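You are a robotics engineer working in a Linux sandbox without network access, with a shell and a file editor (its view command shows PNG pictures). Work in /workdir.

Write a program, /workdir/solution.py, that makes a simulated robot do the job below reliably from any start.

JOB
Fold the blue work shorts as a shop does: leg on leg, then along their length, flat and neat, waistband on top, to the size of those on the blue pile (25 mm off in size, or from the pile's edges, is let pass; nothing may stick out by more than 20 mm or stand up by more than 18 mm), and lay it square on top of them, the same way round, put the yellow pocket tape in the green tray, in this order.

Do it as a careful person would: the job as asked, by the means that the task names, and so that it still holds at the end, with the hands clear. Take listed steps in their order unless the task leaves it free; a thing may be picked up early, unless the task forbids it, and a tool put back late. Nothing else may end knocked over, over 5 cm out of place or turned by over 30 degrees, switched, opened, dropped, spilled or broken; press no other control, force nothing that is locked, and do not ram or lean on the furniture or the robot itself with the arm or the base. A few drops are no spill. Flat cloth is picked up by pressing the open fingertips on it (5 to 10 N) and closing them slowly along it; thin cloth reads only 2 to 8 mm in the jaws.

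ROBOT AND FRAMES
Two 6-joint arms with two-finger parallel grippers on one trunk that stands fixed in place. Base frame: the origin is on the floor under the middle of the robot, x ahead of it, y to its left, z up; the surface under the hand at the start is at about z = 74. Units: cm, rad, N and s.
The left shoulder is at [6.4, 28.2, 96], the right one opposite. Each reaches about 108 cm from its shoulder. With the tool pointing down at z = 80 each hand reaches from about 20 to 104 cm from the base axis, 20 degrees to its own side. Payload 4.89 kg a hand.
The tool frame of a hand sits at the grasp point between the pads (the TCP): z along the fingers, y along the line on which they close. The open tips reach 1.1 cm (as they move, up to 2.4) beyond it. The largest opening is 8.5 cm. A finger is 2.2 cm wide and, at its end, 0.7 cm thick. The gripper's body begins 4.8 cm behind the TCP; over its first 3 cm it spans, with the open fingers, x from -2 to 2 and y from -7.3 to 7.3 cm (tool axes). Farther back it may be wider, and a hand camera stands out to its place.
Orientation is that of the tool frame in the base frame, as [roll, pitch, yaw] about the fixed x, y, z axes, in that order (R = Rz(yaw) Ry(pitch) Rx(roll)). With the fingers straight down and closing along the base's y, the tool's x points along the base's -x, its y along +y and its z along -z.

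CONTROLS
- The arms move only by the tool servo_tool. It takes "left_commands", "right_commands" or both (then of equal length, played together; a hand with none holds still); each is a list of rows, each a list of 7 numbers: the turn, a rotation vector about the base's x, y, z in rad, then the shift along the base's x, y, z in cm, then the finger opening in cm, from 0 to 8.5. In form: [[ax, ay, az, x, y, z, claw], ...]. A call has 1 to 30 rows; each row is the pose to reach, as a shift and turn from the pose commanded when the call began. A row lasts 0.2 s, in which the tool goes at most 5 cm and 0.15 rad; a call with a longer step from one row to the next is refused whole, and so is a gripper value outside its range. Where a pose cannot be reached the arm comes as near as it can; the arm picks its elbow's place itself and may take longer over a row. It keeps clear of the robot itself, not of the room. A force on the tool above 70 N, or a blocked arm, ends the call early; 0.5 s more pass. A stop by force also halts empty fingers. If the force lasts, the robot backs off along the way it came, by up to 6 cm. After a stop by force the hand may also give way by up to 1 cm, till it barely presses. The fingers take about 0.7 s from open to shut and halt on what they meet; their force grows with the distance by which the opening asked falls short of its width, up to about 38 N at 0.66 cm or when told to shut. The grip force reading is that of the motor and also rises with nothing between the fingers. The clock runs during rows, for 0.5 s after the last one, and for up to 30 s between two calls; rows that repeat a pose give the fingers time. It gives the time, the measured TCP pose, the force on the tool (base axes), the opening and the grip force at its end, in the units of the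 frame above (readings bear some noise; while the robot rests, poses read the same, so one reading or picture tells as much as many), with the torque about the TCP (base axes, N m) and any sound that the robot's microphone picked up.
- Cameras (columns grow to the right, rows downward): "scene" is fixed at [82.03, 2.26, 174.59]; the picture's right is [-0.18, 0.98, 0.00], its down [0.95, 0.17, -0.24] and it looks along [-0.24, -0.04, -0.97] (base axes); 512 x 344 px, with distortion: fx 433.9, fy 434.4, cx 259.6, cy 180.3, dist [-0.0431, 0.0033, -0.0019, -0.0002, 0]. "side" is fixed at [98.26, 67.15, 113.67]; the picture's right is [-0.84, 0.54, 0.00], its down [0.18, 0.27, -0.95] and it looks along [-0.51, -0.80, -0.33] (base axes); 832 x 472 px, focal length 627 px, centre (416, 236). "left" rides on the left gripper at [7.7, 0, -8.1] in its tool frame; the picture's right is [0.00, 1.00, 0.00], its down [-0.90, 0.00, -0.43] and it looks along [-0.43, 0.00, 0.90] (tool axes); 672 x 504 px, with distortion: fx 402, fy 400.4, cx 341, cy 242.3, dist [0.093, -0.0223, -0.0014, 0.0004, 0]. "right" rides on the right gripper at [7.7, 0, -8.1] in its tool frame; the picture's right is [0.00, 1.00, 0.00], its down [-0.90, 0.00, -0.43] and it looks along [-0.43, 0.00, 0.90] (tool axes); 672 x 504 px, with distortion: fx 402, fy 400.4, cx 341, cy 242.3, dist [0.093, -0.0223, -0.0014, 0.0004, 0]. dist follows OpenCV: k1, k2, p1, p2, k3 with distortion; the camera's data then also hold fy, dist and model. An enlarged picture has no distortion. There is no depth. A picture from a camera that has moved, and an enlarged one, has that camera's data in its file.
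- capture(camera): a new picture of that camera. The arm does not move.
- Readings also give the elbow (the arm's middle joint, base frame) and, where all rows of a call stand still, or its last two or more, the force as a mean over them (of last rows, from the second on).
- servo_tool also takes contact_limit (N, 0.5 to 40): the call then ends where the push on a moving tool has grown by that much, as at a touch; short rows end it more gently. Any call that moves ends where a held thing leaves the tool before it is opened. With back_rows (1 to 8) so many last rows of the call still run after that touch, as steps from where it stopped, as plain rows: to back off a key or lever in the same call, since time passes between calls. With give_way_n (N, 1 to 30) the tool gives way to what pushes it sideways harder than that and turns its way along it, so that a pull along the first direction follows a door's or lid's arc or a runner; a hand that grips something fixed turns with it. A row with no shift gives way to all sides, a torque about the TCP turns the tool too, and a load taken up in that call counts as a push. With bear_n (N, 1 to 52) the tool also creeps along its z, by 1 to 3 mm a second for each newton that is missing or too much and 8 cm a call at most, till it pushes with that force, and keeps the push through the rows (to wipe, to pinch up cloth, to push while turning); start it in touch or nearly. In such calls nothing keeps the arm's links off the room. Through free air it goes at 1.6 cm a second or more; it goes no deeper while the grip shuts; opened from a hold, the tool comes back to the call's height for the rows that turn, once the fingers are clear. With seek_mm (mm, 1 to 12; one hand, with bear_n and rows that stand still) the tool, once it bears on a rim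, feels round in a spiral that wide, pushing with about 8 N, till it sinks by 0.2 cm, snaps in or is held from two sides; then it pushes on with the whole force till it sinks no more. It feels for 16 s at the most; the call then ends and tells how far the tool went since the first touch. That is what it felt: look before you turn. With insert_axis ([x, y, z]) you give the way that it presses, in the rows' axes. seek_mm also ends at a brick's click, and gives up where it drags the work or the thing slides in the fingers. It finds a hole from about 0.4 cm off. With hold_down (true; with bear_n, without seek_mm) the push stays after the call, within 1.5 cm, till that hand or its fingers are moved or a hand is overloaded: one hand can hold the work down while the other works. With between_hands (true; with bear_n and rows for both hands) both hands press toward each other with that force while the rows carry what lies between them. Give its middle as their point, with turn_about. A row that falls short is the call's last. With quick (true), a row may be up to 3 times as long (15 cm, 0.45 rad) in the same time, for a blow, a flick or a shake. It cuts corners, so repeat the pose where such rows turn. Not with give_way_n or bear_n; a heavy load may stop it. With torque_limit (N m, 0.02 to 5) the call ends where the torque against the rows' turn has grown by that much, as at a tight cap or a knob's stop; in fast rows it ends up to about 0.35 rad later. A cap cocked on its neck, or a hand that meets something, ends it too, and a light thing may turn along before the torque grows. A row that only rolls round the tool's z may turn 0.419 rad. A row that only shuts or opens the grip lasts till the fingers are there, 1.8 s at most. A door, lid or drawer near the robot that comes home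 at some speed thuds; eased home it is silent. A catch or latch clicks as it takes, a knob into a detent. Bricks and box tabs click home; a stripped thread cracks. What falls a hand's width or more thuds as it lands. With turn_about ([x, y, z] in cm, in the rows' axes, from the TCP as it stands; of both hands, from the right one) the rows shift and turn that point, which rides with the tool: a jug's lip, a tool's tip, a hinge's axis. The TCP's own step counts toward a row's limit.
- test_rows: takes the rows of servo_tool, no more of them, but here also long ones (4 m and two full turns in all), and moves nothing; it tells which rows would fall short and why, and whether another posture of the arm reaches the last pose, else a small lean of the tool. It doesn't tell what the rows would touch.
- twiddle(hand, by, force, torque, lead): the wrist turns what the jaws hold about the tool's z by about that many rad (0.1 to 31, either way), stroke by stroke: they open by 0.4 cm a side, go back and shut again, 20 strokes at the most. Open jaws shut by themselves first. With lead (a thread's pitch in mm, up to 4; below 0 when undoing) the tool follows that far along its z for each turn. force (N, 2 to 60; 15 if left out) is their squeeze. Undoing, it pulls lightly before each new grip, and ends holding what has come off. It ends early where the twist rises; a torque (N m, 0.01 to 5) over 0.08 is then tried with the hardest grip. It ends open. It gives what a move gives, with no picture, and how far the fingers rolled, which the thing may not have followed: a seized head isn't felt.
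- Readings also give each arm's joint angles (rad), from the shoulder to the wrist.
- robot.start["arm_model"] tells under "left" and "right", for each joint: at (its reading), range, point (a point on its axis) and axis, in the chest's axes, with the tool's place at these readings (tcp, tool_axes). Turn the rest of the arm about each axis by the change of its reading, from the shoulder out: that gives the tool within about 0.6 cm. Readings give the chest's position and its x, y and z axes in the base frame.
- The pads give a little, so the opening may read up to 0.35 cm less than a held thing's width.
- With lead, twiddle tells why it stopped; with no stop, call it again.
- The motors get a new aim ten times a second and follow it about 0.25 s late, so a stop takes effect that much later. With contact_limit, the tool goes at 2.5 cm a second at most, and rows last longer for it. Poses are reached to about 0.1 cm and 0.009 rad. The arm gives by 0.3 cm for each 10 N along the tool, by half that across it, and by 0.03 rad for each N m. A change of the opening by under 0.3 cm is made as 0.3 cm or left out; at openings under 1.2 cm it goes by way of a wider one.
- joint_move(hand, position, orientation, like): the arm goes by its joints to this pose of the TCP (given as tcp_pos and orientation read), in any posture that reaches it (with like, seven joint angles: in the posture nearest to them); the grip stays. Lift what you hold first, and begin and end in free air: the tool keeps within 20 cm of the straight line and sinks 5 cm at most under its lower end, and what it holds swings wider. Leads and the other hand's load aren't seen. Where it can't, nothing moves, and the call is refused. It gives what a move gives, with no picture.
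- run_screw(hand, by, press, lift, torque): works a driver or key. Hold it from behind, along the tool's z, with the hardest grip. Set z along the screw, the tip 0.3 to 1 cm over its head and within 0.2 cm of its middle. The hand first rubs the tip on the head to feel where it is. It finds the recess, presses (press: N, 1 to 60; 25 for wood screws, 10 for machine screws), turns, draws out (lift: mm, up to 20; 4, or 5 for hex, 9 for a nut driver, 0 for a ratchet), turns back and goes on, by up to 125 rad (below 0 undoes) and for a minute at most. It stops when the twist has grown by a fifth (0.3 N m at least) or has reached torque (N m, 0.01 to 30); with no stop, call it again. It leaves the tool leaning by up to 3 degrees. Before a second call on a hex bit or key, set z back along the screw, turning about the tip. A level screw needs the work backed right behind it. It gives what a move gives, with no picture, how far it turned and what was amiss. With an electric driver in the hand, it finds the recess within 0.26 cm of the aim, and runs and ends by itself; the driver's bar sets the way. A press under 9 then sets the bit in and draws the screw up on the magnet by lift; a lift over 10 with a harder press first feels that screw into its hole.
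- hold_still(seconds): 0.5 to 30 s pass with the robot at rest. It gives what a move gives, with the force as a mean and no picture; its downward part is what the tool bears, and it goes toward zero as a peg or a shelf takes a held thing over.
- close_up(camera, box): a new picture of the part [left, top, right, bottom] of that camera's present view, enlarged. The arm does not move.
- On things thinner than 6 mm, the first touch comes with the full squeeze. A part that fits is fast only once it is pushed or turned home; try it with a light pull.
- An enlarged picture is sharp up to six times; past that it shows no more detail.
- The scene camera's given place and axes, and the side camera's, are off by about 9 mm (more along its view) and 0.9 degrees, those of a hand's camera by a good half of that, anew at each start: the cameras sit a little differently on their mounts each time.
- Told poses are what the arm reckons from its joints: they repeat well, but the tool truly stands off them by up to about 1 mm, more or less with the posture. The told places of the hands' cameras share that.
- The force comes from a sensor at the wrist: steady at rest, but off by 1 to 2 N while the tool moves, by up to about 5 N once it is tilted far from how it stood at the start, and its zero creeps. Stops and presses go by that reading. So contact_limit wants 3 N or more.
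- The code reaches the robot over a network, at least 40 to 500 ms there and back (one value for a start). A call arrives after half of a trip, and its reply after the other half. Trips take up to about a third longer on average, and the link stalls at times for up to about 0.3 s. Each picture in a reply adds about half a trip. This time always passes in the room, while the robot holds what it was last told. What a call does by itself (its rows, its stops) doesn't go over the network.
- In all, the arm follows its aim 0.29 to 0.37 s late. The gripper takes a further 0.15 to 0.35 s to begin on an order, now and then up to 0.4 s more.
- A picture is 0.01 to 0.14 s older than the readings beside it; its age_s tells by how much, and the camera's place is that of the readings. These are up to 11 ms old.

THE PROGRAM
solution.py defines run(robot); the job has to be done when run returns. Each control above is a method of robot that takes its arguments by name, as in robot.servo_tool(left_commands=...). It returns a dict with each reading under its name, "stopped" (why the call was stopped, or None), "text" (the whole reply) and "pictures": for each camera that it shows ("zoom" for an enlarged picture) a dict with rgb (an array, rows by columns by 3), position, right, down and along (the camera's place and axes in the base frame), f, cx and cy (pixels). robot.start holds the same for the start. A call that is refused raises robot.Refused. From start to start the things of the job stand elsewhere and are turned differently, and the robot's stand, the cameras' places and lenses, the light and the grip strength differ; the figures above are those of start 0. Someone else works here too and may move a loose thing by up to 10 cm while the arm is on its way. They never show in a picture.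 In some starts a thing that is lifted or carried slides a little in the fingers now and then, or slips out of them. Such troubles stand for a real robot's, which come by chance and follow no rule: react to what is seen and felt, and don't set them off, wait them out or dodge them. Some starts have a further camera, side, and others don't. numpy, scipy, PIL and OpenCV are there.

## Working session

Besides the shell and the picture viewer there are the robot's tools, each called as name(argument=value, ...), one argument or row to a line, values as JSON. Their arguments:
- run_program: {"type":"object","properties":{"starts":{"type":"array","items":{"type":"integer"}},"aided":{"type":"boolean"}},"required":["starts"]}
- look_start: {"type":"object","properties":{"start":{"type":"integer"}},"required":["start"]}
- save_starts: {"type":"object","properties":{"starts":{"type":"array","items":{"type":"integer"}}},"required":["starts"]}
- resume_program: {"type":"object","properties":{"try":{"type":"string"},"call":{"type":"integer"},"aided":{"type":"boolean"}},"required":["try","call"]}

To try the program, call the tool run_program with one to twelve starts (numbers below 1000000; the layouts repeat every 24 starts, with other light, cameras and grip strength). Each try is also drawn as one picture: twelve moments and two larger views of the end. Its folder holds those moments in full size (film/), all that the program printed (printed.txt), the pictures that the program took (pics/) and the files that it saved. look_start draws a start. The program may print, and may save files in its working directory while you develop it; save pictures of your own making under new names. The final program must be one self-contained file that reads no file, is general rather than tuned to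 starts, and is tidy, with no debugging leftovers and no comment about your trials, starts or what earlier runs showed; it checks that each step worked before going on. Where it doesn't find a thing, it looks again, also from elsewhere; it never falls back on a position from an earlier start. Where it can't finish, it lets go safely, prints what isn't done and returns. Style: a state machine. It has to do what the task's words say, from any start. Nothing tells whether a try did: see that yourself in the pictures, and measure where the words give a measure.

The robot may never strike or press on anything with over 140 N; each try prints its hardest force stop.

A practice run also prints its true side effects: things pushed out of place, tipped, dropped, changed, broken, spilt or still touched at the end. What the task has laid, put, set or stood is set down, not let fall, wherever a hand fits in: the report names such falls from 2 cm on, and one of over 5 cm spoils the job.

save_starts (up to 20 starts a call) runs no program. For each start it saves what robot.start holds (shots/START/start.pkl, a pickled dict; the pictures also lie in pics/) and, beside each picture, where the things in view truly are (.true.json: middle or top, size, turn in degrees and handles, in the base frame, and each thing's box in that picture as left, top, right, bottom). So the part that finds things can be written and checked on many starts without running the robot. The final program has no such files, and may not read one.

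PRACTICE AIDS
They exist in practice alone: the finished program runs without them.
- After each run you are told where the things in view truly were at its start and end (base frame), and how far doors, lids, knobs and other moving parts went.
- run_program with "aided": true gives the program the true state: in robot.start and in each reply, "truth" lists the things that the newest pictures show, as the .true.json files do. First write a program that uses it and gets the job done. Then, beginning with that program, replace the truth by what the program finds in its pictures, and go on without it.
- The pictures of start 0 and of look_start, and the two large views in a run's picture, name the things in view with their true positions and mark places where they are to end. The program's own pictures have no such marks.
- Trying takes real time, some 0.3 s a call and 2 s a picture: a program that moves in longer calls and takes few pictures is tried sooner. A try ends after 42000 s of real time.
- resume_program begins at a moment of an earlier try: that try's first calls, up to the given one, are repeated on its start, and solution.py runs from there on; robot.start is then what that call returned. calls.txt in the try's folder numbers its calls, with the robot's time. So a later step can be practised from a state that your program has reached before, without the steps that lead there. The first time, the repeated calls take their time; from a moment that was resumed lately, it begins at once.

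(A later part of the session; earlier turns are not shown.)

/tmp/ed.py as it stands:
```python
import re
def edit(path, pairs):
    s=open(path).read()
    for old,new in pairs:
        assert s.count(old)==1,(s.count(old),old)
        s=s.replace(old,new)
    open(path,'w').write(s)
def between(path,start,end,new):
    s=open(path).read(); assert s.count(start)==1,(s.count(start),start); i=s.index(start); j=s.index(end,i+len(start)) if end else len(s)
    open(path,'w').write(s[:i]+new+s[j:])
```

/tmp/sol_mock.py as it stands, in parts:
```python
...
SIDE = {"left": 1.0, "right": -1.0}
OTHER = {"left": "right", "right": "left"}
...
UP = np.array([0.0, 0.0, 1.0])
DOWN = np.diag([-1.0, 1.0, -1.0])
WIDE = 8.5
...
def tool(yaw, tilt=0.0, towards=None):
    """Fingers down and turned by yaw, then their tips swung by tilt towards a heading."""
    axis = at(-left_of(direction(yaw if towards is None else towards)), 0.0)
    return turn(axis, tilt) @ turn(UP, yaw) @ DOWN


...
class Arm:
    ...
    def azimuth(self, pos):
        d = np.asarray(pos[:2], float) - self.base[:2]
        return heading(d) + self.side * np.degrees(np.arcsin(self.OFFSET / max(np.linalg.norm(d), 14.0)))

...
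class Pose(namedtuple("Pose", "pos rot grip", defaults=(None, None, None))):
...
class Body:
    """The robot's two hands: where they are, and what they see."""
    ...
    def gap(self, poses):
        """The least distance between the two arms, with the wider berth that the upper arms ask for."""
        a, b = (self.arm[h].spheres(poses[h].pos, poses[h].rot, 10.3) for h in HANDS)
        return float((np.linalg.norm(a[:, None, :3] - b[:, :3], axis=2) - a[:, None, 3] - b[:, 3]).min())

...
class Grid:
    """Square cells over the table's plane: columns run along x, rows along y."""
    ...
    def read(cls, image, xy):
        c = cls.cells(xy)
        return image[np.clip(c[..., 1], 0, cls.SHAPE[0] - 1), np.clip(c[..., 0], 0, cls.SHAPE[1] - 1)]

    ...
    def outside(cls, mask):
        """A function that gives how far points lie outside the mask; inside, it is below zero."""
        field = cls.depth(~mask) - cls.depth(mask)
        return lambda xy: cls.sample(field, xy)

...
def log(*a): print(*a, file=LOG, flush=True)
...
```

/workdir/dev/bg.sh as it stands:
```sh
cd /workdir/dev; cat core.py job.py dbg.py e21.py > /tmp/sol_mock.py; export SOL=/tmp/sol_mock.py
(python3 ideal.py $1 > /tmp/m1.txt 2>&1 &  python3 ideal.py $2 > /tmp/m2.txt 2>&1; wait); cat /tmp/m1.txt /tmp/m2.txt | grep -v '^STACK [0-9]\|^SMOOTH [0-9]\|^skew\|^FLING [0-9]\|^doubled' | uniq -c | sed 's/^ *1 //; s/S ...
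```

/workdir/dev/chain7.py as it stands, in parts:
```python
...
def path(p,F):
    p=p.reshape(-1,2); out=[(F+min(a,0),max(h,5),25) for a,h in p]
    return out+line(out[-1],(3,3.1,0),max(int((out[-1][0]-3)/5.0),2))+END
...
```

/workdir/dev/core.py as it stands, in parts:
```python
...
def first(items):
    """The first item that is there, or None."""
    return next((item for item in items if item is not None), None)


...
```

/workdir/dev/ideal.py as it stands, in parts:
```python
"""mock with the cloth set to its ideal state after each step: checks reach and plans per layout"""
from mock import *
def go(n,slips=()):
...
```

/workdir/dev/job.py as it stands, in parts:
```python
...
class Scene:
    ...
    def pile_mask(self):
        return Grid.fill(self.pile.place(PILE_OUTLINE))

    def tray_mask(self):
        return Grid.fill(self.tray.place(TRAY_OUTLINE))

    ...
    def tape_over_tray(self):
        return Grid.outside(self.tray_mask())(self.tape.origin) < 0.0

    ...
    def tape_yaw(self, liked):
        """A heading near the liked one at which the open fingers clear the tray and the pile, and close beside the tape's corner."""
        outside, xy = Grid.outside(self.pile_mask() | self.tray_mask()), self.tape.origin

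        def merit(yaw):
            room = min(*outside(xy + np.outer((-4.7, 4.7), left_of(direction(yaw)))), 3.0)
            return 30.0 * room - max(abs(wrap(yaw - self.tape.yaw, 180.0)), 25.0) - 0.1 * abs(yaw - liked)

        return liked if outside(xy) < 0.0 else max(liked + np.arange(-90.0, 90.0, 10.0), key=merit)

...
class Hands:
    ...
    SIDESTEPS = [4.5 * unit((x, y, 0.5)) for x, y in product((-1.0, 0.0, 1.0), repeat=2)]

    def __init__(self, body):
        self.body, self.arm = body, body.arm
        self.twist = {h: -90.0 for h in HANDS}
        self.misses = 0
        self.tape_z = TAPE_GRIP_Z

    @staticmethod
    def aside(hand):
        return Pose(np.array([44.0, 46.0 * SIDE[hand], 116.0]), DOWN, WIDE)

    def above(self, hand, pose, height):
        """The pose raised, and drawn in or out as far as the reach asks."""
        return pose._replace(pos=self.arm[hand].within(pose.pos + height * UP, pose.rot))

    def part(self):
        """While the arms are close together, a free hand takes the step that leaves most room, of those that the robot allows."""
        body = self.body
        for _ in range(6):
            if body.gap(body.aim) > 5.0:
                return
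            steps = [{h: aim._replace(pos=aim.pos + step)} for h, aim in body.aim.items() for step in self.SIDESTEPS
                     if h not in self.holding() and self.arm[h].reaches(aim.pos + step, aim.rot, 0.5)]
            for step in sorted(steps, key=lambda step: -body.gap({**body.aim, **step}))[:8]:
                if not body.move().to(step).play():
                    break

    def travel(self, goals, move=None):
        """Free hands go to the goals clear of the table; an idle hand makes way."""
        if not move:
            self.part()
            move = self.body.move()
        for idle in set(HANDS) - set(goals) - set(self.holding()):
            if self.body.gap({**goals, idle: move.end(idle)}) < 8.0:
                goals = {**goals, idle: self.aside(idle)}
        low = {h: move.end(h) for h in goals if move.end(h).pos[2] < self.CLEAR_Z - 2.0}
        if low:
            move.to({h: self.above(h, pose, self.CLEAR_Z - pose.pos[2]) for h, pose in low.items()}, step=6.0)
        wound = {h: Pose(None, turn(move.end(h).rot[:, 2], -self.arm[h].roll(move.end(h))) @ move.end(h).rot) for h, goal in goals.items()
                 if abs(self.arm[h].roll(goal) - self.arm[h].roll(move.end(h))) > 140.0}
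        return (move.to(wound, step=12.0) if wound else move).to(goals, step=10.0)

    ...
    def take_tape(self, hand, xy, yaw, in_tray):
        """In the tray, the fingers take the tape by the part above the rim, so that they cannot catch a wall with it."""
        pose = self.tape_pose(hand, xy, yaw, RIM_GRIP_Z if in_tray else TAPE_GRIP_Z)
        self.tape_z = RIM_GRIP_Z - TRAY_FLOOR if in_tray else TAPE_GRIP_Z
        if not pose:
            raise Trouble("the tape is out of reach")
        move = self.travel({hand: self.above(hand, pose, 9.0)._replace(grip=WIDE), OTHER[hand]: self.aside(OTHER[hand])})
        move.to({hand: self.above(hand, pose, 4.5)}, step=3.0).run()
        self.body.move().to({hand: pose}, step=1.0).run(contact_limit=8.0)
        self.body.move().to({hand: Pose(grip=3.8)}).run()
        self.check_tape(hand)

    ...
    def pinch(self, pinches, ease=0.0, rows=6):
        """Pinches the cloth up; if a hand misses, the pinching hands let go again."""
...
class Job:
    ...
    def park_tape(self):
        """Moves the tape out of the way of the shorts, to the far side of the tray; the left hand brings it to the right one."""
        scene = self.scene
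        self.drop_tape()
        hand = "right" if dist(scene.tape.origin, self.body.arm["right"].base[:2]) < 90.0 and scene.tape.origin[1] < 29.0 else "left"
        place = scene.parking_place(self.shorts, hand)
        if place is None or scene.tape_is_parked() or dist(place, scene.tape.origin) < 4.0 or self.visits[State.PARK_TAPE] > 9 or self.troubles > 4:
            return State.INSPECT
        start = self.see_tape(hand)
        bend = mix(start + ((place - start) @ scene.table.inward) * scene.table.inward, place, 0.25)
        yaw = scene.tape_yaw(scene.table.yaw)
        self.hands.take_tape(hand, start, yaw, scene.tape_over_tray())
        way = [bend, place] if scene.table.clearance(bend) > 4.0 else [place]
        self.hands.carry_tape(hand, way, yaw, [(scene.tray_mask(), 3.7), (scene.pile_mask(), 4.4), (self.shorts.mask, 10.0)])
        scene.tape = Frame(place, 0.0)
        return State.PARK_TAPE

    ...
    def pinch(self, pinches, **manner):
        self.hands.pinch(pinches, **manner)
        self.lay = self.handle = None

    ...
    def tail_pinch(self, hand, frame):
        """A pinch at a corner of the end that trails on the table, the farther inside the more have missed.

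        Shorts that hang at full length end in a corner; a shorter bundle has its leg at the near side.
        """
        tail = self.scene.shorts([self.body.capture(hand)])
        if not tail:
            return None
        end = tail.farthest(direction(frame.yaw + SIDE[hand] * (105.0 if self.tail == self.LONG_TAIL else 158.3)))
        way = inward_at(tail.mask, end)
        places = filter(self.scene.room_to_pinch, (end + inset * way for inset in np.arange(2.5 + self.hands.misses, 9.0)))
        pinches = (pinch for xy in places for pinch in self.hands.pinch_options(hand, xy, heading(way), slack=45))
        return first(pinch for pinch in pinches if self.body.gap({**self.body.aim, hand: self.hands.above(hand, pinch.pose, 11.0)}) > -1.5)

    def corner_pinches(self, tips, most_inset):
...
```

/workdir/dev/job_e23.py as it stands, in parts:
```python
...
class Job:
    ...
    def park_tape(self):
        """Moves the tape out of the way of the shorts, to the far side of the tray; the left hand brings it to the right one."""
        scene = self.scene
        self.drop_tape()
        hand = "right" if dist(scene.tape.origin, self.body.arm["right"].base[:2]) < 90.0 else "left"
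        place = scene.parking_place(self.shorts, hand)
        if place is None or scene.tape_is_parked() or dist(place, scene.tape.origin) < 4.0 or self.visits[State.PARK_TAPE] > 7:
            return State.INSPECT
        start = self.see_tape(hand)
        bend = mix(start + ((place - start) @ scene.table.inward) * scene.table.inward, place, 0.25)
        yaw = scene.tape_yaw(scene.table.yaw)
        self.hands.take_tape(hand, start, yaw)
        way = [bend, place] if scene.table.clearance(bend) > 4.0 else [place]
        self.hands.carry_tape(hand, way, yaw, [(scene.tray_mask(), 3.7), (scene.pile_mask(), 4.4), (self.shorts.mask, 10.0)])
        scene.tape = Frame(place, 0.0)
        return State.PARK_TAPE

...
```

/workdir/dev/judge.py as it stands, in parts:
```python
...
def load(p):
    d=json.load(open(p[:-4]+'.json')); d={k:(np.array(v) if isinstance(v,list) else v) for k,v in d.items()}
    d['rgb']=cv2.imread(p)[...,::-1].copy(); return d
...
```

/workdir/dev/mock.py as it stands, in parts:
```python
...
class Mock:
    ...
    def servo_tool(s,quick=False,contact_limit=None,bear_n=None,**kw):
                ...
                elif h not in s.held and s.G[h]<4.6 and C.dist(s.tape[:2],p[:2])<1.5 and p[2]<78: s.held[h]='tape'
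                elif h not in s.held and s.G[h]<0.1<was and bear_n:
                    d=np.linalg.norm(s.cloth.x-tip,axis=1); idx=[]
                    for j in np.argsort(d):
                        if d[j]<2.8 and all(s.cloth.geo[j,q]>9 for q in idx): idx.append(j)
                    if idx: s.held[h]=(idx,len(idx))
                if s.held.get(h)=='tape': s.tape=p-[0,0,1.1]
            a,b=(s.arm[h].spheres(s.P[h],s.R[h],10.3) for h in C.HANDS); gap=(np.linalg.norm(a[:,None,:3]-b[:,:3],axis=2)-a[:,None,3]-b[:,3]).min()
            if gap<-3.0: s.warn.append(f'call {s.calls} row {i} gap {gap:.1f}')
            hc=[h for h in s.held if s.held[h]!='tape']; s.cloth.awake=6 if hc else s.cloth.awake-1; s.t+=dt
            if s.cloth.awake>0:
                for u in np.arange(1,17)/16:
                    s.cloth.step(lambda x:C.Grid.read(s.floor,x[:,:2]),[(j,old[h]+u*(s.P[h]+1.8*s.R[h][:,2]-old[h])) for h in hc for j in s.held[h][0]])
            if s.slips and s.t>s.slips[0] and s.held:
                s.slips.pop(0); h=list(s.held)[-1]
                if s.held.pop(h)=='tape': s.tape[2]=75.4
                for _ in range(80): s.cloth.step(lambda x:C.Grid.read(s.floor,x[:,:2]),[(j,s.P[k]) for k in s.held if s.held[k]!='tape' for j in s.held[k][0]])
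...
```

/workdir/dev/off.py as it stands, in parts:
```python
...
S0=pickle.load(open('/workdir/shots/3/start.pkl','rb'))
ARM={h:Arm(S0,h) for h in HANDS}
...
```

resume_program(
  try="027_start337",
  call=28,
  aided=true,
)

```text
start 337: the program ran to its end; ended at 85 s after 27 calls; force stops 0; side effects: none; picture: runs/028_start337/film.png
truly, at the start (base frame, cm): blue work shorts middle [76.9, -0.4, 76.6], its own corners (two of the hem, then the upper outer ends) [[79.4, 7.3, 74.1], [80.6, -10.3, 74.1], [76.3, 0.7, 76.1], [79.3, 1.7, 76.8]], the middle of its top edge [80.8, 6.9, 76.4], 21% lying open; yellow pocket tape middle [72.4, 29.3, 75.4], turned -17.0 degrees; green tray top [60.5, -41.0, 74.4], turned -90.0 degrees; green tray middle [60.5, -41.0, 75.2], turned -90.0 degrees; folded blue work shorts middle [87.7, -41.4, 76.4], turned -101.0 degrees; folded blue work shorts middle [87.4, -40.4, 74.8], turned -104.0 degrees
truly, at the end (base frame, cm): blue work shorts middle [76.9, -0.4, 76.6], its own corners (two of the hem, then the upper outer ends) [[79.4, 7.3, 74.1], [80.6, -10.3, 74.1], [76.3, 0.7, 76.1], [79.3, 1.7, 76.8]], the middle of its top edge [80.8, 6.9, 76.4], 21% lying open; yellow pocket tape middle [61.3, -56.6, 75.4], turned -67.0 degrees; green tray top [60.5, -40.8, 74.4], turned -90.0 degrees; green tray middle [60.5, -40.8, 75.2], turned -90.0 degrees; folded blue work shorts middle [87.7, -41.4, 76.4], turned -101.0 degrees; folded blue work shorts middle [87.4, -40.4, 74.8], turned -104.0 degrees
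Not done: fold the shorts and lay them on the pile
Not done: put the tape in the tray
SURVEY CALIBRATE PARK_TAPE PARK_TAPE t 84
```

```bash
cd /workdir/runs; d=$(ls -td 028* | head -1); echo $d; grep -v '^ *own' $d/log.txt | cut -c1-200 | sed -n '17,70p'; cat /tmp/mock_out.txt
```

```text
028_start337
  #15 capture right CALIBRATE
mount {'left': [0.06, -0.31, -0.02, 0.2, 0.08, 0.01], 'right': [-0.08, 0.11, 0.11, 0.07, 0.04, 0.05]} pile [ 76.9 -23.3] -11.491291173931359 tray [ 60.2 -41. ] 90.0 tape [ 60.7 -36.9] table [ 82.9 -11
[{'name': 'yellow pocket tape', 'centre': [60.8, -37.0, 75.8], 'size': [5.0, 4.8, 2.8], 'yaw': -64.0, 'tilt': 0, 'foot_top_z': [74.4, 77.2]}, {'name': 'green tray', 'top': [60.5, -41.0, 74.4], 'size':
== PARK_TAPE
  #16 rows 1 wall 213 t 66.3  R [ 62.1 -49.1  97.7] F[-1.1  1.   1.4] o8.51
  #17 rows 1 wall 217 t 67.3  R [ 62.1 -53.1  99.7] F[-0.8  1.4  1.4] o8.51
  #18 rows 10 wall 228 t 71.2  L [ 44.1  46.  115.9] F[-0.5 -0.3 -0.3] o8.51 R [ 65.  -37.7  97.7] F[-0.8 -0.5  0.8] o8.51
  #19 capture right PARK_TAPE
  #20 rows 4 wall 240 t 74.1  L [ 44.   46.1 116. ] F[-0.3 -0.3 -0.3] o8.51 R [ 60.8 -36.9  82.9] F[-0.2  0.3 -0.1] o8.51
  #21 rows 5 wall 249 t 76.7  R [ 60.7 -37.   78.5] F[-0.1  0.2  0.4] o8.51
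  #22 rows 1 wall 256 t 78.3  R [ 60.7 -37.   78.5] F[-0.1 -1.2  1.5] o5.73
  #23 rows 8 wall 269 t 80.7  R [ 61.  -57.   79.3] F[ 0.5  0.2 -1.3] o5.73
  #24 rows 3 wall 278 t 82.3 stopped in row 3 (right hand): the force on the tool changed by as much as was asked; the commanded pose now l R [ 61.  -57.   78.2] F[0.2 0.1 0.4] o5.73
  #25 rows 6 wall 286 t 84.3  R [ 61.1 -57.   84.2] F[-0.1  0.1 -0.4] o7.13
== PARK_TAPE
truth [{'name': 'blue work shorts', 'centre': [76.9, -0.4, 76.6], 'corners': [[60.9, 2.9, 75.1], [76.6, -12.0, 77.2], [91.9, -7.2, 74.5], [79.5, 14.0, 75.0]], 'top_z': 82.0, 'own_corners': [[79.4, 7.3
  #26 capture scene PARK_TAPE
  #27 capture side PARK_TAPE
.. REGRIP SPREAD INSPECT OK t 237
## layout 2 reach 25.0 | spread [67. 18.] -0 over -5 | spread [65. 22.] -0 over -3 | run50 | tilt [20, 40] | double [97. 34.] 5 hem [-10.8  -8.6] | tilt [0, 0] | lanes 0 0
.. REGRIP SPREAD INSPECT OK t 233
## layout 14 reach 20.0 | spread [61. 20.] 0 over -4 | spread [61. 24.] 0 over -4 | run50 | tilt [10, 20] | double [105.  32.] 0 hem [1.5 1.5] | tilt [0, 0] | lanes 11 11
SURVEY CALIBRATE PARK_TAPE PARK_TAPE INSPECT LIFT_HEAP TAKE_TAIL INSPECT LIFT_HEAP TAKE_TAIL SPREAD INSPECT REGRIP SPREAD INSPECT OK t 285
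## layout 7 reach 25.0 | spread [71. 18.] -45 over -5 | spread [71. 20.] -50 over -4 | run50 | tilt [0, 20] | double [103.  -6.] -55 hem [-1.7 -5.9] | tilt [0, 0] | lanes 0 0 | WARN STOW_TAPE ['call 117 row 1 gap -4.6', 'call 117 row 2 gap -4.7']
.. REGRIP SPREAD INSPECT OK t 233
## layout 0 reach 25.0 | spread [57.  8.] -0 over -5 | spread [55. 14.] -0 over -3 | run50 | tilt [0, 10] | double [99. 28.] 5 hem [1.3 3.5] | tilt [0, 0] | lanes 0 11
.. REGRIP SPREAD INSPECT OK t 246
## layout 6 reach 25.0 | WARN PARK_TAPE ['call 27 row 8 right unreachable [ 32. -18.  79.]', 'call 27 row 9 right joint6', 'call 27 row 11 right unreachable [ 32. -18.  80.]'] | spread [37. 12.] 0 over -15 | spread [37. 12.] 0 over -15 | run44 | tilt [0, 10] | double [79. 40.] 10 hem [12.2 16.4] | WARN LAY_DOUBLED ['call 70 row 6 gap -4.2'] | tilt [0, 0] | lanes 8 8 | WARN STACK ['call 90 row 5 right unreachable [ 47. -48.  82.]']
.. REGRIP SPREAD INSPECT OK t 224
## layout 11 reach 25.0 | spread [45.  2.] 0 over -13 | spread [45.  4.] 0 over -13 | run50 | tilt [0, 10] | double [89. 24.] 5 hem [11.2 13.3] | tilt [0, 0] | lanes 7 7
.. REGRIP SPREAD INSPECT OK t 234
## layout 20 reach 25.0 | spread [61. 18.] 0 over -4 | spread [61. 20.] 0 over -4 | run50 | tilt [10, 20] | double [105.  32.] 0 hem [1.5 1.5] | tilt [0, 0] | lanes 0 0
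.. REGRIP SPREAD INSPECT OK t 218
## layout 10 reach 17.0 | spread [57.  4.] 0 over -5 | spread [55. 14.] 0 over -3 | run50 | tilt [0, 10] | double [99. 24.] 5 hem [1.4 3.5] | WARN LAY_DOUBLED ['call 60 row 5 gap -3.6', 'call 60 row 7 gap -4.9', 'call 60 row 9 gap -3.4'] | tilt [0, 0] | lanes 8 11
.. REGRIP SPREAD INSPECT OK t 235
## layout 18 reach 25.0 | spread [59. 18.] -0 over -7 | spread [55. 24.] -0 over -3 | run50 | tilt [0, 10] | double [99. 38.] 5 hem [1.3 3.5] | tilt [0, 0] | lanes 11 11
.. REGRIP SPREAD INSPECT OK t 228
## layout 21 reach 24.0 | spread [45. 10.] 0 over -13 | spread [45. 12.] 0 over -13 | run50 | tilt [0, 10] | double [89. 30.] 5 hem [11.2 13.3] | tilt [0, 0] | lanes 2 2
.. REGRIP SPREAD INSPECT OK t 234
## layout 1 reach 11.0 | spread [57.  4.] 0 over -5 | spread [55. 14.] 0 over -3 | run50 | tilt [0, 10] | double [99. 22.] 5 hem [1.4 3.5] | WARN LAY_DOUBLED ['call 68 row 6 gap -4.2', 'call 68 row 8 gap -4.7'] | tilt [0, 0] | lanes 11 11
.. REGRIP SPREAD INSPECT OK t 235
## layout 16 reach 20.0 | spread [57.  2.] 0 over -5 | spread [55. 14.] 0 over -3 | run50 | tilt [0, 10] | double [99. 22.] 5 hem [1.4 3.5] | WARN LAY_DOUBLED ['call 68 row 6 gap -4.4', 'call 68 row 8 gap -4.7'] | tilt [0, 0] | lanes 11 11
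.. REGRIP SPREAD INSPECT OK t 236
## layout 17 reach 25.0 | spread [51. 14.] 0 over -4 | spread [51. 18.] 0 over -4 | run50 | tilt [0, 10] | double [95. 34.] 5 hem [2.2 4.3] | WARN LAY_DOUBLED ['call 68 row 6 gap -3.0', 'call 68 row 8 gap -3.3'] | tilt [0, 0] | lanes 11 11
.. REGRIP SPREAD INSPECT OK t 233
## layout 8 reach 25.0 | spread [71. 18.] -45 over -5 | spread [71. 20.] -50 over -4 | run50 | tilt [0, 20] | double [103.  -6.] -55 hem [-1.7 -5.9] | tilt [0, 0] | lanes 11 11 | WARN STOW_TAPE ['call 101 row 1 gap -4.6', 'call 101 row 2 gap -4.7']
```

```bash
cd /workdir/dev; cat > s40.py <<'E'
"""in the mock: which ball pairs are closest where only the wide berth warns"""
import mock,numpy as np,sys,re
src=open('mock.py').read()
i=src.index("            if gap<-3.0: s.warn")
src=src[:i]+"""            if gap<-2.0:
                G=np.linalg.norm(a[:,None,:3]-b[:,:3],axis=2)-a[:,None,3]-b[:,3]; i0,j0=np.unravel_index(G.argmin(),G.shape); print('   G call',s.calls,'row',i,'%.1f'%gap,i0,j0,np.round(a[i0]),np.round(b[j0]),np.round(s.P['left']),np.round(s.P['right']))
"""+src[i:]
open('/tmp/mock2.py','w').write(src)
t=open('ideal.py').read().replace('from mock import *','import sys; sys.path.insert(0,"/tmp"); from mock2 import *')
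open('/tmp/ideal2.py','w').write(t)
E
python3 s40.py; export SOL=/tmp/sol_mock.py; (python3 /tmp/ideal2.py 1,7 > /tmp/m1.txt 2>&1 & python3 /tmp/ideal2.py 6,2 > /tmp/m2.txt 2>&1; wait); cat /tmp/m1.txt /tmp/m2.txt | grep '   G\|##' | cut -c1-170
```

```text
   G call 68 row 5 -2.4 15 49 [ 48.  34. 108.  10.] [ 59.  32. 100.   6.] [97. 23. 79.] [72. 20. 79.]
   G call 68 row 6 -4.2 15 49 [ 48.  34. 108.  10.] [56. 32. 99.  6.] [97. 24. 80.] [71. 20. 80.]
   G call 68 row 7 -5.0 15 49 [ 48.  35. 108.  10.] [54. 32. 98.  6.] [97. 24. 81.] [71. 20. 81.]
   G call 68 row 8 -4.7 15 49 [ 48.  35. 108.  10.] [51. 32. 97.  6.] [97. 24. 81.] [70. 21. 81.]
   G call 68 row 9 -4.0 14 49 [ 46.  35. 106.  10.] [49. 32. 95.  6.] [97. 25. 82.] [70. 21. 82.]
## layout 1 reach 11.0 | spread [57.  4.] 0 over -5 | spread [55. 14.] 0 over -3 | run50 | tilt [0, 10] | double [99. 22.] 5 hem [1.4 3.5] | WARN LAY_DOUBLED ['call 68 ro
   G call 117 row 1 -4.6 49 60 [ 40. -37. 123.   6.] [ 44. -41. 123.   4.] [ 35. -29.  98.] [ 44. -46. 116.]
   G call 117 row 2 -4.7 49 60 [ 40. -37. 123.   6.] [ 44. -41. 123.   4.] [ 35. -29.  98.] [ 44. -46. 116.]
## layout 7 reach 25.0 | spread [71. 18.] -45 over -5 | spread [71. 20.] -50 over -4 | run50 | tilt [0, 20] | double [103.  -6.] -55 hem [-1.7 -5.9] | tilt [0, 0] | lanes
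   G call 70 row 5 -2.3 6 43 [ 23.  35. 108.  10.] [ 34.  31. 100.   6.] [77. 41. 79.] [52. 35. 80.]
   G call 70 row 6 -4.2 7 43 [ 24.  36. 111.  10.] [ 33.  31. 103.   6.] [76. 42. 82.] [51. 36. 83.]
## layout 6 reach 25.0 | WARN PARK_TAPE ['call 27 row 8 right unreachable [ 32. -18.  79.]', 'call 27 row 9 right joint6', 'call 27 row 11 right unreachable [ 32. -18.  8
   G call 67 row 21 -2.2 14 49 [ 45.  38. 110.  10.] [51. 35. 97.  6.] [95. 33. 79.] [70. 30. 79.]
   G call 68 row 5 -2.9 13 49 [ 43.  38. 109.  10.] [49. 35. 97.  6.] [95. 35. 79.] [69. 31. 79.]
   G call 68 row 6 -2.8 12 49 [ 40.  38. 107.  10.] [47. 35. 96.  6.] [95. 36. 80.] [68. 31. 80.]
   G call 68 row 7 -2.4 11 49 [ 38.  37. 106.  10.] [44. 35. 94.  6.] [95. 36. 81.] [68. 31. 81.]
## layout 2 reach 25.0 | spread [67. 18.] -0 over -5 | spread [65. 22.] -0 over -3 | run50 | tilt [20, 40] | double [97. 34.] 5 hem [-10.8  -8.6] | tilt [0, 0] | lanes 0 
```

```bash
cd /workdir/dev; python3 - <<'E'
exec(open('/tmp/ed.py').read())
edit('job.py',[
(''' < 90.0 and scene.tape.origin[1] < 29.0 else "left"''',''' < 90.0 else "left"'''),
('''    @staticmethod
    def aside(hand):
        return Pose(np.array([44.0, 46.0 * SIDE[hand], 116.0]), DOWN, WIDE)
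''','''    def aside(self, hand, other=None):
        """Out of the way, and farther out where the other hand's pose asks for it."""
        near, far = (Pose(np.array([44.0, y * SIDE[hand], 116.0]), DOWN, WIDE) for y in (46.0, 61.0))
        return far if other and self.body.gap({hand: near, OTHER[hand]: other}) < 5.0 else near
'''),
("goals = {**goals, idle: self.aside(idle)}","goals = {**goals, idle: self.aside(idle, goals[OTHER[idle]])}"),
("OTHER[hand]: self.aside(OTHER[hand])})","OTHER[hand]: self.aside(OTHER[hand], pose)})"),
('''        outside, xy = Grid.outside(self.pile_mask() | self.tray_mask()), self.tape.origin
''','''        outside, xy = Grid.outside(self.pile_mask() if self.tape_over_tray() else self.pile_mask() | self.tray_mask()), self.tape.origin
'''),
("        return liked if outside(xy) < 0.0 else max(liked","        return max(liked"),
])
E
cat > s41.py <<'E'
"""gap between the holder and the pose above the tail pinch, in real runs"""
from r12 import *
import glob,os
class R: start=S0
for d in sorted(glob.glob('../runs/02[5-7]*')):
    r=d.split('/')[-1]; L=[l for l in open(d+'/log.txt') if not l.startswith('      ')]; out=[]
    for i,l in enumerate(L):
        m=re.match(r'  #(\d+) capture (left|right) TAKE_TAIL',l)
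        if not m: continue
        h=m[2]; s=pickle.load(open(d+'/cap%03d.pkl'%int(m[1]),'rb'))['state']; o=OTHER[h]
        q=re.search(h[0].upper()+r' \[([^\]]*)\]',L[i+1])
        if not q: out.append('-'); continue
        pos=np.array(q[1].split(),float); b=Body(R)
        if pos[2]>78: out.append('stop'); continue
        hold=Pose(np.array(s[o+'_tcp_pos']),Rotation.from_euler('xyz',s[o+'_orientation']).as_matrix())
        g=[b.gap({o:hold,h:Pose(pos+11*UP,tool(ARM[h].azimuth(pos)+y))}) for y in (-60,0,60)]
        out.append('%.0f..%.0f'%(min(g),max(g)))
    print(r,int(r.split('start')[1])%24,out)
E
python3 s41.py
```

```text
025_start289 1 ['19..19']
025_start290 2 ['17..17']
025_start291 3 ['22..22', '31..31']
025_start292 4 ['20..20']
025_start293 5 ['21..21']
025_start294 6 ['18..18', '21..23']
025_start296 8 ['6..6']
025_start298 10 ['21..21']
025_start300 12 ['20..20', '12..12', '24..24']
025_start301 13 ['16..16']
025_start303 15 ['20..20', '6..6']
025_start304 16 ['17..17', '13..13']
026_start305 17 ['18..18']
026_start306 18 ['21..21']
026_start308 20 ['21..21']
026_start309 21 ['18..18']
026_start310 22 ['20..20']
026_start311 23 ['12..12', '15..15']
026_start312 0 ['19..19']
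026_start314 2 ['14..14']
026_start318 6 ['15..15']
026_start321 9 ['25..25']
026_start323 11 ['24..24']
026_start328 16 ['25..25']
027_start337 1 ['21..21']
027_start338 2 ['16..16', '11..11', '16..16', '7..7']
027_start339 3 ['18..18']
027_start342 6 ['19..20', 'stop', '-2..1', 'stop', 'stop', 'stop', 'stop', 'stop', '-3..-1', '4..4', 'stop', '-3..1', 'stop', 'stop', 'stop', '-3..1']
027_start343 7 ['2..2']
027_start347 11 ['18..18']
027_start350 14 ['19..19']
027_start353 17 ['19..19']
027_start354 18 ['17..17']
027_start355 19 ['23..23', '31..31', '8..8']
027_start357 21 ['22..22']
027_start359 23 ['22..22', '32..33', '27..27']
```

```bash
cd /workdir/dev; python3 - <<'E'
exec(open('/tmp/ed.py').read())
edit('job.py',[
('''        return first(pinch for pinch in pinches if self.body.gap({**self.body.aim, hand: self.hands.above(hand, pinch.pose, 11.0)}) > -1.5)
''','''        return first(pinch for pinch in pinches if self.hands.has_way_down(hand, pinch.pose))
'''),
('''    def part(self):
''','''    def has_way_down(self, hand, pose):
        """Whether the hand comes down to the pose clear of the other arm."""
        return all(self.body.gap({**self.body.aim, hand: self.above(hand, pose, height)}) > -2.0 for height in (0.0, 9.0, 17.0))

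    def part(self):
'''),
])
E
sh bg.sh 7,6,2,11 8,21,14,23; cat /tmp/mock_out.txt; cat core.py job.py > /tmp/clean.py; python3 -m pyflakes /tmp/clean.py
```

```text
.. REGRIP SPREAD INSPECT OK t 242
## layout 7 reach 25.0 | spread [71. 18.] -45 over -5 | spread [71. 20.] -50 over -4 | run50 | tilt [0, 20] | double [103.  -6.] -55 hem [-1.7 -5.9] | tilt [0, 0] | lanes 0 0
.. REGRIP SPREAD INSPECT OK t 229
## layout 6 reach 25.0 | spread [37. 12.] 0 over -15 | spread [37. 12.] 0 over -15 | run44 | tilt [0, 10] | double [79. 40.] 10 hem [12.2 16.4] | WARN LAY_DOUBLED ['call 61 row 6 gap -4.3'] | tilt [0, 0] | lanes 8 8 | WARN STACK ['call 81 row 5 right unreachable [ 47. -48.  82.]']
.. REGRIP SPREAD INSPECT OK t 237
## layout 2 reach 25.0 | spread [67. 18.] -0 over -5 | spread [65. 22.] -0 over -3 | run50 | tilt [20, 40] | double [97. 34.] 5 hem [-10.8  -8.6] | tilt [0, 0] | lanes 0 0
.. REGRIP SPREAD INSPECT OK t 224
## layout 11 reach 25.0 | spread [45.  2.] 0 over -13 | spread [45.  4.] 0 over -13 | run50 | tilt [0, 10] | double [89. 24.] 5 hem [11.2 13.3] | tilt [0, 0] | lanes 7 7
.. REGRIP SPREAD INSPECT OK t 229
## layout 8 reach 25.0 | spread [71. 18.] -45 over -5 | spread [71. 20.] -50 over -4 | run50 | tilt [0, 20] | double [103.  -6.] -55 hem [-1.7 -5.9] | tilt [0, 0] | lanes 11 11
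.. REGRIP SPREAD INSPECT OK t 225
## layout 21 reach 24.0 | spread [45. 10.] 0 over -13 | spread [45. 12.] 0 over -13 | run50 | tilt [0, 10] | double [89. 30.] 5 hem [11.2 13.3] | tilt [0, 0] | lanes 2 2
.. REGRIP SPREAD INSPECT OK t 233
## layout 14 reach 20.0 | spread [61. 20.] 0 over -4 | spread [61. 24.] 0 over -4 | run50 | tilt [10, 20] | double [105.  32.] 0 hem [1.5 1.5] | tilt [0, 0] | lanes 11 11
.. REGRIP SPREAD INSPECT OK t 238
## layout 23 reach 19.0 | spread [61.  2.] 0 over -4 | spread [61. 14.] 5 over -4 | run50 | tilt [15, 20] | double [103.  26.] 10 hem [1.2 5.4] | tilt [0, 0] | lanes 11 11
python3.13: No module named pyflakes
```

```bash
cd /workdir/runs; for d in 027_start353 027_start337 027_start347 027_start357 027_start354 027_start339 027_start355; do echo $d; grep -v '^ *own' $d/log.txt | grep -B4 -A4 -m1 '== CHECK_LEGS' | cut -c1-190 | grep -v '^doubled\|capture'; done; cd ../dev; cp core.py core_e24.py; cp job.py job_e24.py; cat core.py job.py > ../solution.py; cp ../solution.py final_v2.py
```

```text
027_start353
  #69 rows 23 wall 4340 t 154.2  L [92.7 33.6 77.2] F[-8.7 -1.   1.9] o0.72 R [69.3 30.4 77.3] F[6.1 1.8 2.4] o0.45
  #70 rows 7 wall 4414 t 156.5  L [92.6 36.7 82.5] F[-1.8  0.7  1.1] o2.64 R [66.1 31.2 82.3] F[ 0.   0.6 -0.1] o2.64
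== CHECK_LEGS
  #71 rows 1 wall 4418 t 157.7  L [88.6 36.7 84.5] F[-2.1  0.5  1.5] o2.64
  #72 rows 1 wall 4421 t 158.9  L [84.6 36.7 86.5] F[-1.4  0.8  1.3] o2.64
  #73 rows 9 wall 4428 t 161.9  L [ 67.8  20.1 123.8] F[ 0.6  0.4 -0.1] o8.52 R [ 71.6 -26.5 117.8] F[ 0.  -0.1 -0.4] o8.52
027_start337
  #75 rows 23 wall 4319 t 156.3  L [96.8 21.5 77.1] F[-7.4 -1.2  1. ] o0.64 R [73.8 19.  77.5] F[8.2 0.7 1. ] o0.48
  #76 rows 10 wall 4398 t 158.8  L [97.  24.1 80.5] F[-1.  -0.1  0.5] o2.65 R [71.9 20.4 80.3] F[ 2.3 -0.5 -2.2] o2.55
     ! right hand out of reach, approached as far as the arm can: row 8 (row 8: the arm would meet the other arm; short by 0.4 cm and 0.052 rad)
== CHECK_LEGS
  #77 rows 1 wall 4401 t 159.8  L [92.9 24.1 82.5] F[-0.8 -0.1  0.2] o2.65
  #78 rows 10 wall 4408 t 162.7  L [ 65.4  11.2 122.8] F[-0.6  0.5 -0.5] o8.49 R [ 79.3 -39.8 117.2] F[-0.1  0.5  0.5] o8.51
027_start347
  #69 rows 23 wall 4349 t 146.4  L [86.7 23.5 77.2] F[-3.8  0.7 -0.8] o0.52 R [64.  21.1 77.4] F[ 0.5 -1.3 -0.5] o0.20
  #70 rows 7 wall 4417 t 148.7  L [86.5 26.7 82.4] F[-1.5 -0.1 -1.2] o2.64 R [62.5 23.2 83. ] F[-0.8 -1.4 -1.5] o2.60
== CHECK_LEGS
  #71 rows 1 wall 4420 t 149.8  R [65.6 20.2 84.5] F[-0.7 -1.2 -1.5] o2.64
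  #72 rows 10 wall 4427 t 152.7  L [ 62.1  11.3 123.8] F[ 0.  -0.1 -1. ] o8.52 R [ 69.3 -43.4 117.8] F[-0.4  0.5  1.4] o8.52
027_start357
  #62 rows 23 wall 4300 t 139.9  L [86.8 29.5 77.2] F[-6.3 -1.8  0.1] o0.64 R [63.9 26.9 77.5] F[3.7 4.2 1.1] o0.44
  #63 rows 7 wall 4384 t 142.2  L [86.9 32.7 82.3] F[-1.2 -1.3  0.5] o2.56 R [61.8 28.4 83.1] F[-0.2  2.5 -1.2] o2.64
== CHECK_LEGS
  #64 rows 1 wall 4392 t 143.3  L [82.8 32.7 84.4] F[-1.1 -0.8  0. ] o2.56
  #65 rows 10 wall 4399 t 146.3  L [ 61.8  16.7 123.8] F[ 0.   0.3 -0.3] o8.52 R [ 70.7 -34.4 117.9] F[-0.1 -0.2 -0.4] o8.48
027_start354
  #67 rows 21 wall 4213 t 140.7  L [96.8 34.7 77.8] F[-1.1 -1.  -0.6] o0.76 R [73.5 31.7 77.5] F[ 1.  -0.9  2. ] o0.36
  #68 rows 8 wall 4291 t 143.0  L [96.7 36.1 82. ] F[ 0.2 -1.1 -1.1] o2.64 R [71.5 31.4 80.7] F[ 1.   0.  -0.7] o2.56
     ! right hand out of reach, approached as far as the arm can: row 7 (row 7: the arm would meet the other arm; short by 0.4 cm and 0.035 rad)
== CHECK_LEGS
  #69 rows 1 wall 4295 t 144.1  L [92.7 36.1 84. ] F[-0.1 -0.9 -0.9] o2.64
  #70 rows 10 wall 4304 t 147.1  L [ 68.3  22.3 123.4] F[-0.4  0.1 -0.3] o8.52 R [ 76.7 -22.5 117.2] F[-0.1  0.   0.8] o8.52
027_start339
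  #67 rows 23 wall 4198 t 135.5  L [92.7 27.6 77.2] F[-1.9 -1.7  1.6] o0.52 R [69.8 24.8 77.5] F[3.4 0.  0.9] o0.24
  #68 rows 7 wall 4264 t 137.9  L [92.5 30.7 82.4] F[ 2.1 -1.   1.1] o2.65 R [67.3 26.3 82.8] F[ 1.6 -0.3 -0.3] o2.65
== CHECK_LEGS
  #69 rows 1 wall 4268 t 138.9  L [88.5 30.7 84.5] F[ 1.9 -0.7  2.2] o2.65
  #70 rows 9 wall 4275 t 141.5  L [ 64.5  15.7 123.4] F[-0.1  0.1  1.1] o8.53 R [ 77.4 -33.5 117.2] F[-0.1  0.7  0. ] o8.53
027_start355
  #67 rows 23 wall 4362 t 146.2  L [92.8 27.5 77.2] F[-7.7 -2.8  2.3] o0.59 R [69.3 24.8 77.6] F[6.1 0.9 2.6] o0.43
  #68 rows 7 wall 4430 t 149.4  L [92.8 30.7 82.3] F[ 0.  -2.   2.1] o2.61 R [66.9 26.4 82.9] F[-0.9  0.   1.1] o2.64
== CHECK_LEGS
  #69 rows 1 wall 4434 t 150.6  L [88.8 30.6 84.3] F[-0.4 -1.6  1.4] o2.61
  #70 rows 1 wall 4436 t 151.8  L [85.8 33.6 85.8] F[-0.4 -2.2  1.3] o2.61
  #71 rows 9 wall 4445 t 155.4  L [ 64.5  15.7 123.5] F[ 0.   0.1 -0.2] o8.51 R [ 77.  -35.4 117.2] F[ 0.  -0.1  0.4] o8.51
```

run_program(
  starts=[362,366,361,371,379,374],
)

```text
start 362: the program ran to its end; ended at 228 s after 99 calls; force stops 0; side effects: none; picture: runs/029_start362/film.png
truly, at the start (base frame, cm): blue work shorts middle [91.5, 17.5, 76.6], its own corners (two of the hem, then the upper outer ends) [[93.6, 25.3, 74.1], [95.9, 7.8, 74.1], [90.9, 18.5, 76.1], [93.8, 19.7, 76.8]], the middle of its top edge [94.9, 24.9, 76.4], 21% lying open; yellow pocket tape middle [86.3, 52.1, 75.4], turned -92.0 degrees; green tray top [70.5, -26.0, 74.4], turned -90.0 degrees; green tray middle [70.5, -26.0, 75.2], turned -90.0 degrees
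truly, at the end (base frame, cm): blue work shorts middle [91.9, -20.1, 78.2], its own corners (two of the hem, then the upper outer ends) [[103.6, -34.5, 78.5], [105.1, -30.9, 77.5], [105.1, -23.5, 79.7], [106.8, -21.5, 77.8]], the middle of its top edge [103.0, -5.7, 78.8], 30% lying open; yellow pocket tape middle [70.3, -25.7, 75.8], turned -122.0 degrees; green tray top [70.5, -26.0, 74.4], turned -90.0 degrees; green tray middle [70.5, -26.0, 75.2], turned -90.0 degrees; folded blue work shorts middle [93.5, -22.3, 76.4], turned -74.0 degrees; folded blue work shorts middle [92.7, -21.4, 74.8], turned -76.0 degrees

start 366: the program ran to its end; ended at 223 s after 96 calls; force stops 0; side effects: none; picture: runs/029_start366/film.png
truly, at the start (base frame, cm): blue work shorts middle [46.7, 5.8, 76.6], its own corners (two of the hem, then the upper outer ends) [[48.0, 13.7, 74.1], [52.0, -3.4, 74.1], [46.0, 6.7, 76.1], [48.8, 8.2, 76.8]], the middle of its top edge [49.4, 13.5, 76.4], 21% lying open; yellow pocket tape middle [48.3, 32.2, 75.4], turned -77.0 degrees; green tray top [30.5, -31.0, 74.4], turned -90.0 degrees; folded blue work shorts middle [58.4, -33.7, 76.4], turned -78.0 degrees; folded blue work shorts middle [57.9, -33.2, 74.8], turned -81.0 degrees; leaflet middle [104.1, -21.0, 88.2], turned 90.0 degrees
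truly, at the end (base frame, cm): blue work shorts middle [56.2, -31.5, 78.1], its own corners (two of the hem, then the upper outer ends) [[67.1, -47.9, 78.2], [67.0, -40.9, 78.4], [69.0, -36.1, 79.4], [71.5, -32.7, 77.5]], the middle of its top edge [69.0, -18.4, 78.5], 31% lying open; yellow pocket tape middle [30.3, -31.0, 75.8], turned -117.0 degrees; green tray top [30.5, -31.0, 74.4], turned -90.0 degrees; green tray middle [30.5, -31.0, 75.2], turned -90.0 degrees; folded blue work shorts middle [58.2, -33.8, 76.4], turned -79.0 degrees; folded blue work shorts middle [57.9, -33.2, 74.8], turned -81.0 degrees

start 361: the program ran to its end; ended at 237 s after 110 calls; force stops 0; side effects: none; picture: runs/029_start361/film.png
truly, at the start (base frame, cm): blue work shorts middle [76.9, -0.4, 76.6], its own corners (two of the hem, then the upper outer ends) [[79.4, 7.3, 74.1], [80.6, -10.3, 74.1], [76.3, 0.7, 76.1], [79.3, 1.7, 76.8]], the middle of its top edge [80.8, 6.9, 76.4], 21% lying open; yellow pocket tape middle [72.4, 29.3, 75.4], turned -17.0 degrees; green tray top [60.5, -41.0, 74.4], turned -90.0 degrees; green tray middle [60.5, -41.0, 75.2], turned -90.0 degrees; folded blue work shorts middle [87.7, -41.4, 76.4], turned -101.0 degrees; folded blue work shorts middle [87.4, -40.4, 74.8], turned -104.0 degrees
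truly, at the end (base frame, cm): blue work shorts middle [86.3, -38.6, 78.2], its own corners (two of the hem, then the upper outer ends) [[89.7, -54.9, 78.9], [90.4, -54.3, 77.4], [98.6, -47.0, 78.9], [100.3, -46.1, 77.6]], the middle of its top edge [102.9, -28.9, 77.7], 31% lying open; yellow pocket tape middle [60.5, -41.0, 75.8], turned 15.0 degrees; green tray top [60.5, -41.0, 74.4], turned -90.0 degrees; green tray middle [60.5, -41.0, 75.2], turned -90.0 degrees; folded blue work shorts middle [87.7, -41.4, 76.4], turned -101.0 degrees; folded blue work shorts middle [87.4, -40.4, 74.8], turned -104.0 degrees
STOW_TAPE: stopped in row 5 (right hand): the held thing left the tool; the commanded pose is now the measured one

start 371: the program ran to its end; ended at 290 s after 124 calls; force stops 0; side effects: none; picture: runs/029_start371/film.png
truly, at the start (base frame, cm): blue work shorts middle [58.1, 1.4, 76.6], its own corners (two of the hem, then the upper outer ends) [[62.0, 8.4, 74.1], [59.9, -9.1, 74.1], [57.8, 2.5, 76.1], [60.9, 3.0, 76.8]], the middle of its top edge [63.2, 7.8, 76.4], 21% lying open; yellow pocket tape middle [53.1, 22.7, 75.4], turned -170.0 degrees; green tray top [40.5, -41.0, 74.4], turned -90.0 degrees; folded blue work shorts middle [65.3, -42.7, 76.4], turned -85.0 degrees; folded blue work shorts middle [64.6, -42.6, 74.8], turned -87.0 degrees; green tray middle [40.5, -41.0, 75.2], turned -90.0 degrees
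truly, at the end (base frame, cm): blue work shorts middle [63.8, -41.0, 78.1], its own corners (two of the hem, then the upper outer ends) [[72.6, -55.9, 78.3], [71.3, -56.5, 77.4], [78.5, -45.1, 79.4], [79.8, -43.6, 77.8]], the middle of its top edge [76.5, -26.5, 78.7], 31% lying open; yellow pocket tape middle [40.3, -41.1, 75.8], turned -160.0 degrees; green tray top [40.5, -41.0, 74.4], turned -90.0 degrees; green tray middle [40.5, -41.0, 75.2], turned -90.0 degrees; folded blue work shorts middle [65.4, -42.7, 76.4], turned -85.0 degrees; folded blue work shorts middle [64.7, -42.6, 74.8], turned -87.0 degrees
SPREAD: stopped in row 15 (right hand): the held thing left the tool; the commanded pose is now the measured one

start 379: the program ran to its end; ended at 488 s after 195 calls; force stops 0; side effects: none; picture: runs/029_start379/film.png
truly, at the start (base frame, cm): blue work shorts middle [75.6, 7.8, 76.6], its own corners (two of the hem, then the upper outer ends) [[78.6, 15.3, 74.1], [78.8, -2.3, 74.1], [75.2, 8.9, 76.1], [78.2, 9.8, 76.8]], the middle of its top edge [79.9, 14.8, 76.4], 21% lying open; yellow pocket tape middle [70.5, 32.5, 75.4], turned -96.0 degrees; green tray top [55.5, -36.0, 74.4], turned -90.0 degrees; green tray middle [55.5, -36.0, 75.2], turned -90.0 degrees; folded blue work shorts middle [85.0, -36.7, 76.4], turned -106.0 degrees; folded blue work shorts middle [85.1, -35.5, 74.8], turned -109.0 degrees
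truly, at the end (base frame, cm): blue work shorts middle [83.8, -34.1, 78.1], its own corners (two of the hem, then the upper outer ends) [[86.8, -52.5, 77.6], [85.7, -50.9, 78.4], [97.2, -42.4, 77.7], [95.1, -43.3, 78.8]], the middle of its top edge [101.1, -25.2, 79.7], 31% lying open; yellow pocket tape middle [55.2, -35.2, 75.8], turned -114.0 degrees; green tray top [55.5, -36.0, 74.4], turned -90.0 degrees; green tray middle [55.5, -36.0, 75.2], turned -90.0 degrees; folded blue work shorts middle [85.0, -36.7, 76.4], turned -106.0 degrees; folded blue work shorts middle [85.1, -35.5, 74.8], turned -109.0 degrees
PARK_TAPE: stopped in row 5 (right hand): the held thing left the tool; the commanded pose is now the measured one
CHECK_STACK: the shorts stick out over the pile
STOW_TAPE: the tape is not in the fingers

start 374: the program ran to its end; ended at 249 s after 104 calls; force stops 0; side effects: none; picture: runs/029_start374/film.png
truly, at the start (base frame, cm): blue work shorts middle [90.3, 14.0, 76.6], its own corners (two of the hem, then the upper outer ends) [[89.7, 22.1, 74.1], [97.6, 6.3, 74.1], [89.4, 14.8, 76.1], [91.7, 16.9, 76.8]], the middle of its top edge [91.1, 22.2, 76.4], 21% lying open; yellow pocket tape middle [62.9, 45.3, 75.4], turned 145.0 degrees; green tray top [65.5, -26.0, 74.4], turned -90.0 degrees; green tray middle [65.5, -26.0, 75.2], turned -90.0 degrees; folded blue work shorts middle [94.9, -23.6, 76.4], turned -87.0 degrees
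truly, at the end (base frame, cm): blue work shorts middle [93.0, -22.1, 78.2], its own corners (two of the hem, then the upper outer ends) [[100.9, -37.9, 79.6], [100.9, -38.4, 78.4], [106.7, -27.5, 78.8], [106.9, -27.5, 77.7]], the middle of its top edge [107.0, -11.6, 78.1], 29% lying open; yellow pocket tape middle [65.2, -25.7, 75.8], turned -159.0 degrees; green tray top [65.5, -26.0, 74.4], turned -90.0 degrees; green tray middle [65.5, -26.0, 75.2], turned -90.0 degrees; folded blue work shorts middle [94.9, -23.6, 76.4], turned -87.0 degrees; folded blue work shorts middle [94.2, -23.7, 74.8], turned -90.0 degrees
```

```bash
cd /workdir/dev; cat judge.py; cat res/024.txt
```

```text
"""top views of the stack in the true pile frame, for unaided runs"""
import sys,glob,json,re,numpy as np,cv2
import core as C
np.set_printoptions(precision=1,suppress=True,linewidth=200)
def load(p):
    d=json.load(open(p[:-4]+'.json')); d={k:(np.array(v) if isinstance(v,list) else v) for k,v in d.items()}
    d['rgb']=cv2.imread(p)[...,::-1].copy(); return d
tiles=[]
for run in sys.argv[1].split(','):
  for line in open(f'res/{run}.txt'):
    v=list(map(float,re.findall(r'-?\d+\.?\d*',line))); n=int(v[0]); own=np.array(v[4:19]).reshape(5,3)
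    f=C.Frame(C.Frame(v[19:21],v[21]+90).place((-13.6,-15.5)),v[21]+90)
    pics=[]
    for p in sorted(glob.glob(f'../runs/{run}_start{n}/pics/*_right.png')):
        d=load(p); px,_=C.project(d,np.array([C.at(f.place((13.5,15.3)),77)]))
        if np.linalg.norm(px[0]-(341,200))<110 and d['position'][2]<128: pics.append((p,d))
    p,d=pics[-1]
    S=13; a,b=np.meshgrid(np.arange(33,-5,-1/S),np.arange(-5,36,1/S),indexing='ij')
    px,_=C.project(d,np.dstack([f.place(np.dstack([a,b])),np.full(a.shape,78.2)]))
    im=cv2.remap(d['rgb'][...,::-1],px,None,cv2.INTER_CUBIC); im=np.uint8(255*(im/255.)**0.6)
    q=lambda ab:np.int32(np.c_[(np.array(ab)[:,1]+5)*S,(33-np.array(ab)[:,0])*S])
    cv2.polylines(im,[q(C.PILE_OUTLINE)],True,(0,255,255),1)
    loc=f.local(own[:,:2])
    for pt in q(loc): cv2.circle(im,tuple(map(int,pt)),3,(0,0,255),-1)
    cv2.putText(im,f'{n} {p[-13:-4]}',(4,14),0,0.5,(0,0,0),1); tiles.append(im)
    print(n,*[f'{k} {l} z{z}' for k,l,z in zip(('H0','H1','W1','W0','C'),loc,own[:,2])],'mid',f.local(v[1:3]),v[3])
while len(tiles)%3: tiles.append(tiles[0]*0)
cv2.imwrite('/tmp/a.png',np.vstack([np.hstack(tiles[i:i+3]) for i in range(0,len(tiles),3)]))
288 82.9 -31.1 78.2 [[90.4, -45.4, 77.4], [91.0, -43.8, 77.7], [97.2, -35.2, 78.7], [98.2, -35.9, 77.8]] [96.8, -18.9, 77.4] 84.9 -32.7 -85
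295 59.1 -29.9 78.1 [[53.9, -48.5, 77.1], [56.7, -47.5, 77.6], [67.1, -41.8, 79.3], [68.9, -42.4, 77.3]] [78.1, -28.2, 77.5] 59.6 -32.2 -123.5
297 85.2 -28.6 78.2 [[94.5, -44.6, 78.4], [93.6, -42.5, 77.6], [100.1, -30.0, 79.4], [101.2, -30.9, 77.7]] [97.9, -13.9, 77.3] 87.7 -30.8 -79
299 64.0 -41.6 78.1 [[73.2, -58.1, 77.8], [73.5, -56.1, 77.2], [78.0, -45.3, 79.1], [78.9, -45.6, 78.0]] [77.5, -29.6, 78.2] 65.3 -42.7 -85
302 93.0 -21.5 78.1 [[102.5, -36.9, 78.5], [100.4, -37.9, 77.7], [107.2, -24.8, 79.4], [107.8, -25.7, 77.8]] [107.2, -8.0, 77.4] 94.9 -23.6 -87
307 83.7 -34.6 78.2 [[86.0, -53.3, 78.5], [82.9, -53.3, 77.4], [96.8, -42.4, 79.0], [97.0, -42.7, 77.7]] [101.6, -27.5, 78.0] 85.0 -36.7 -106
```

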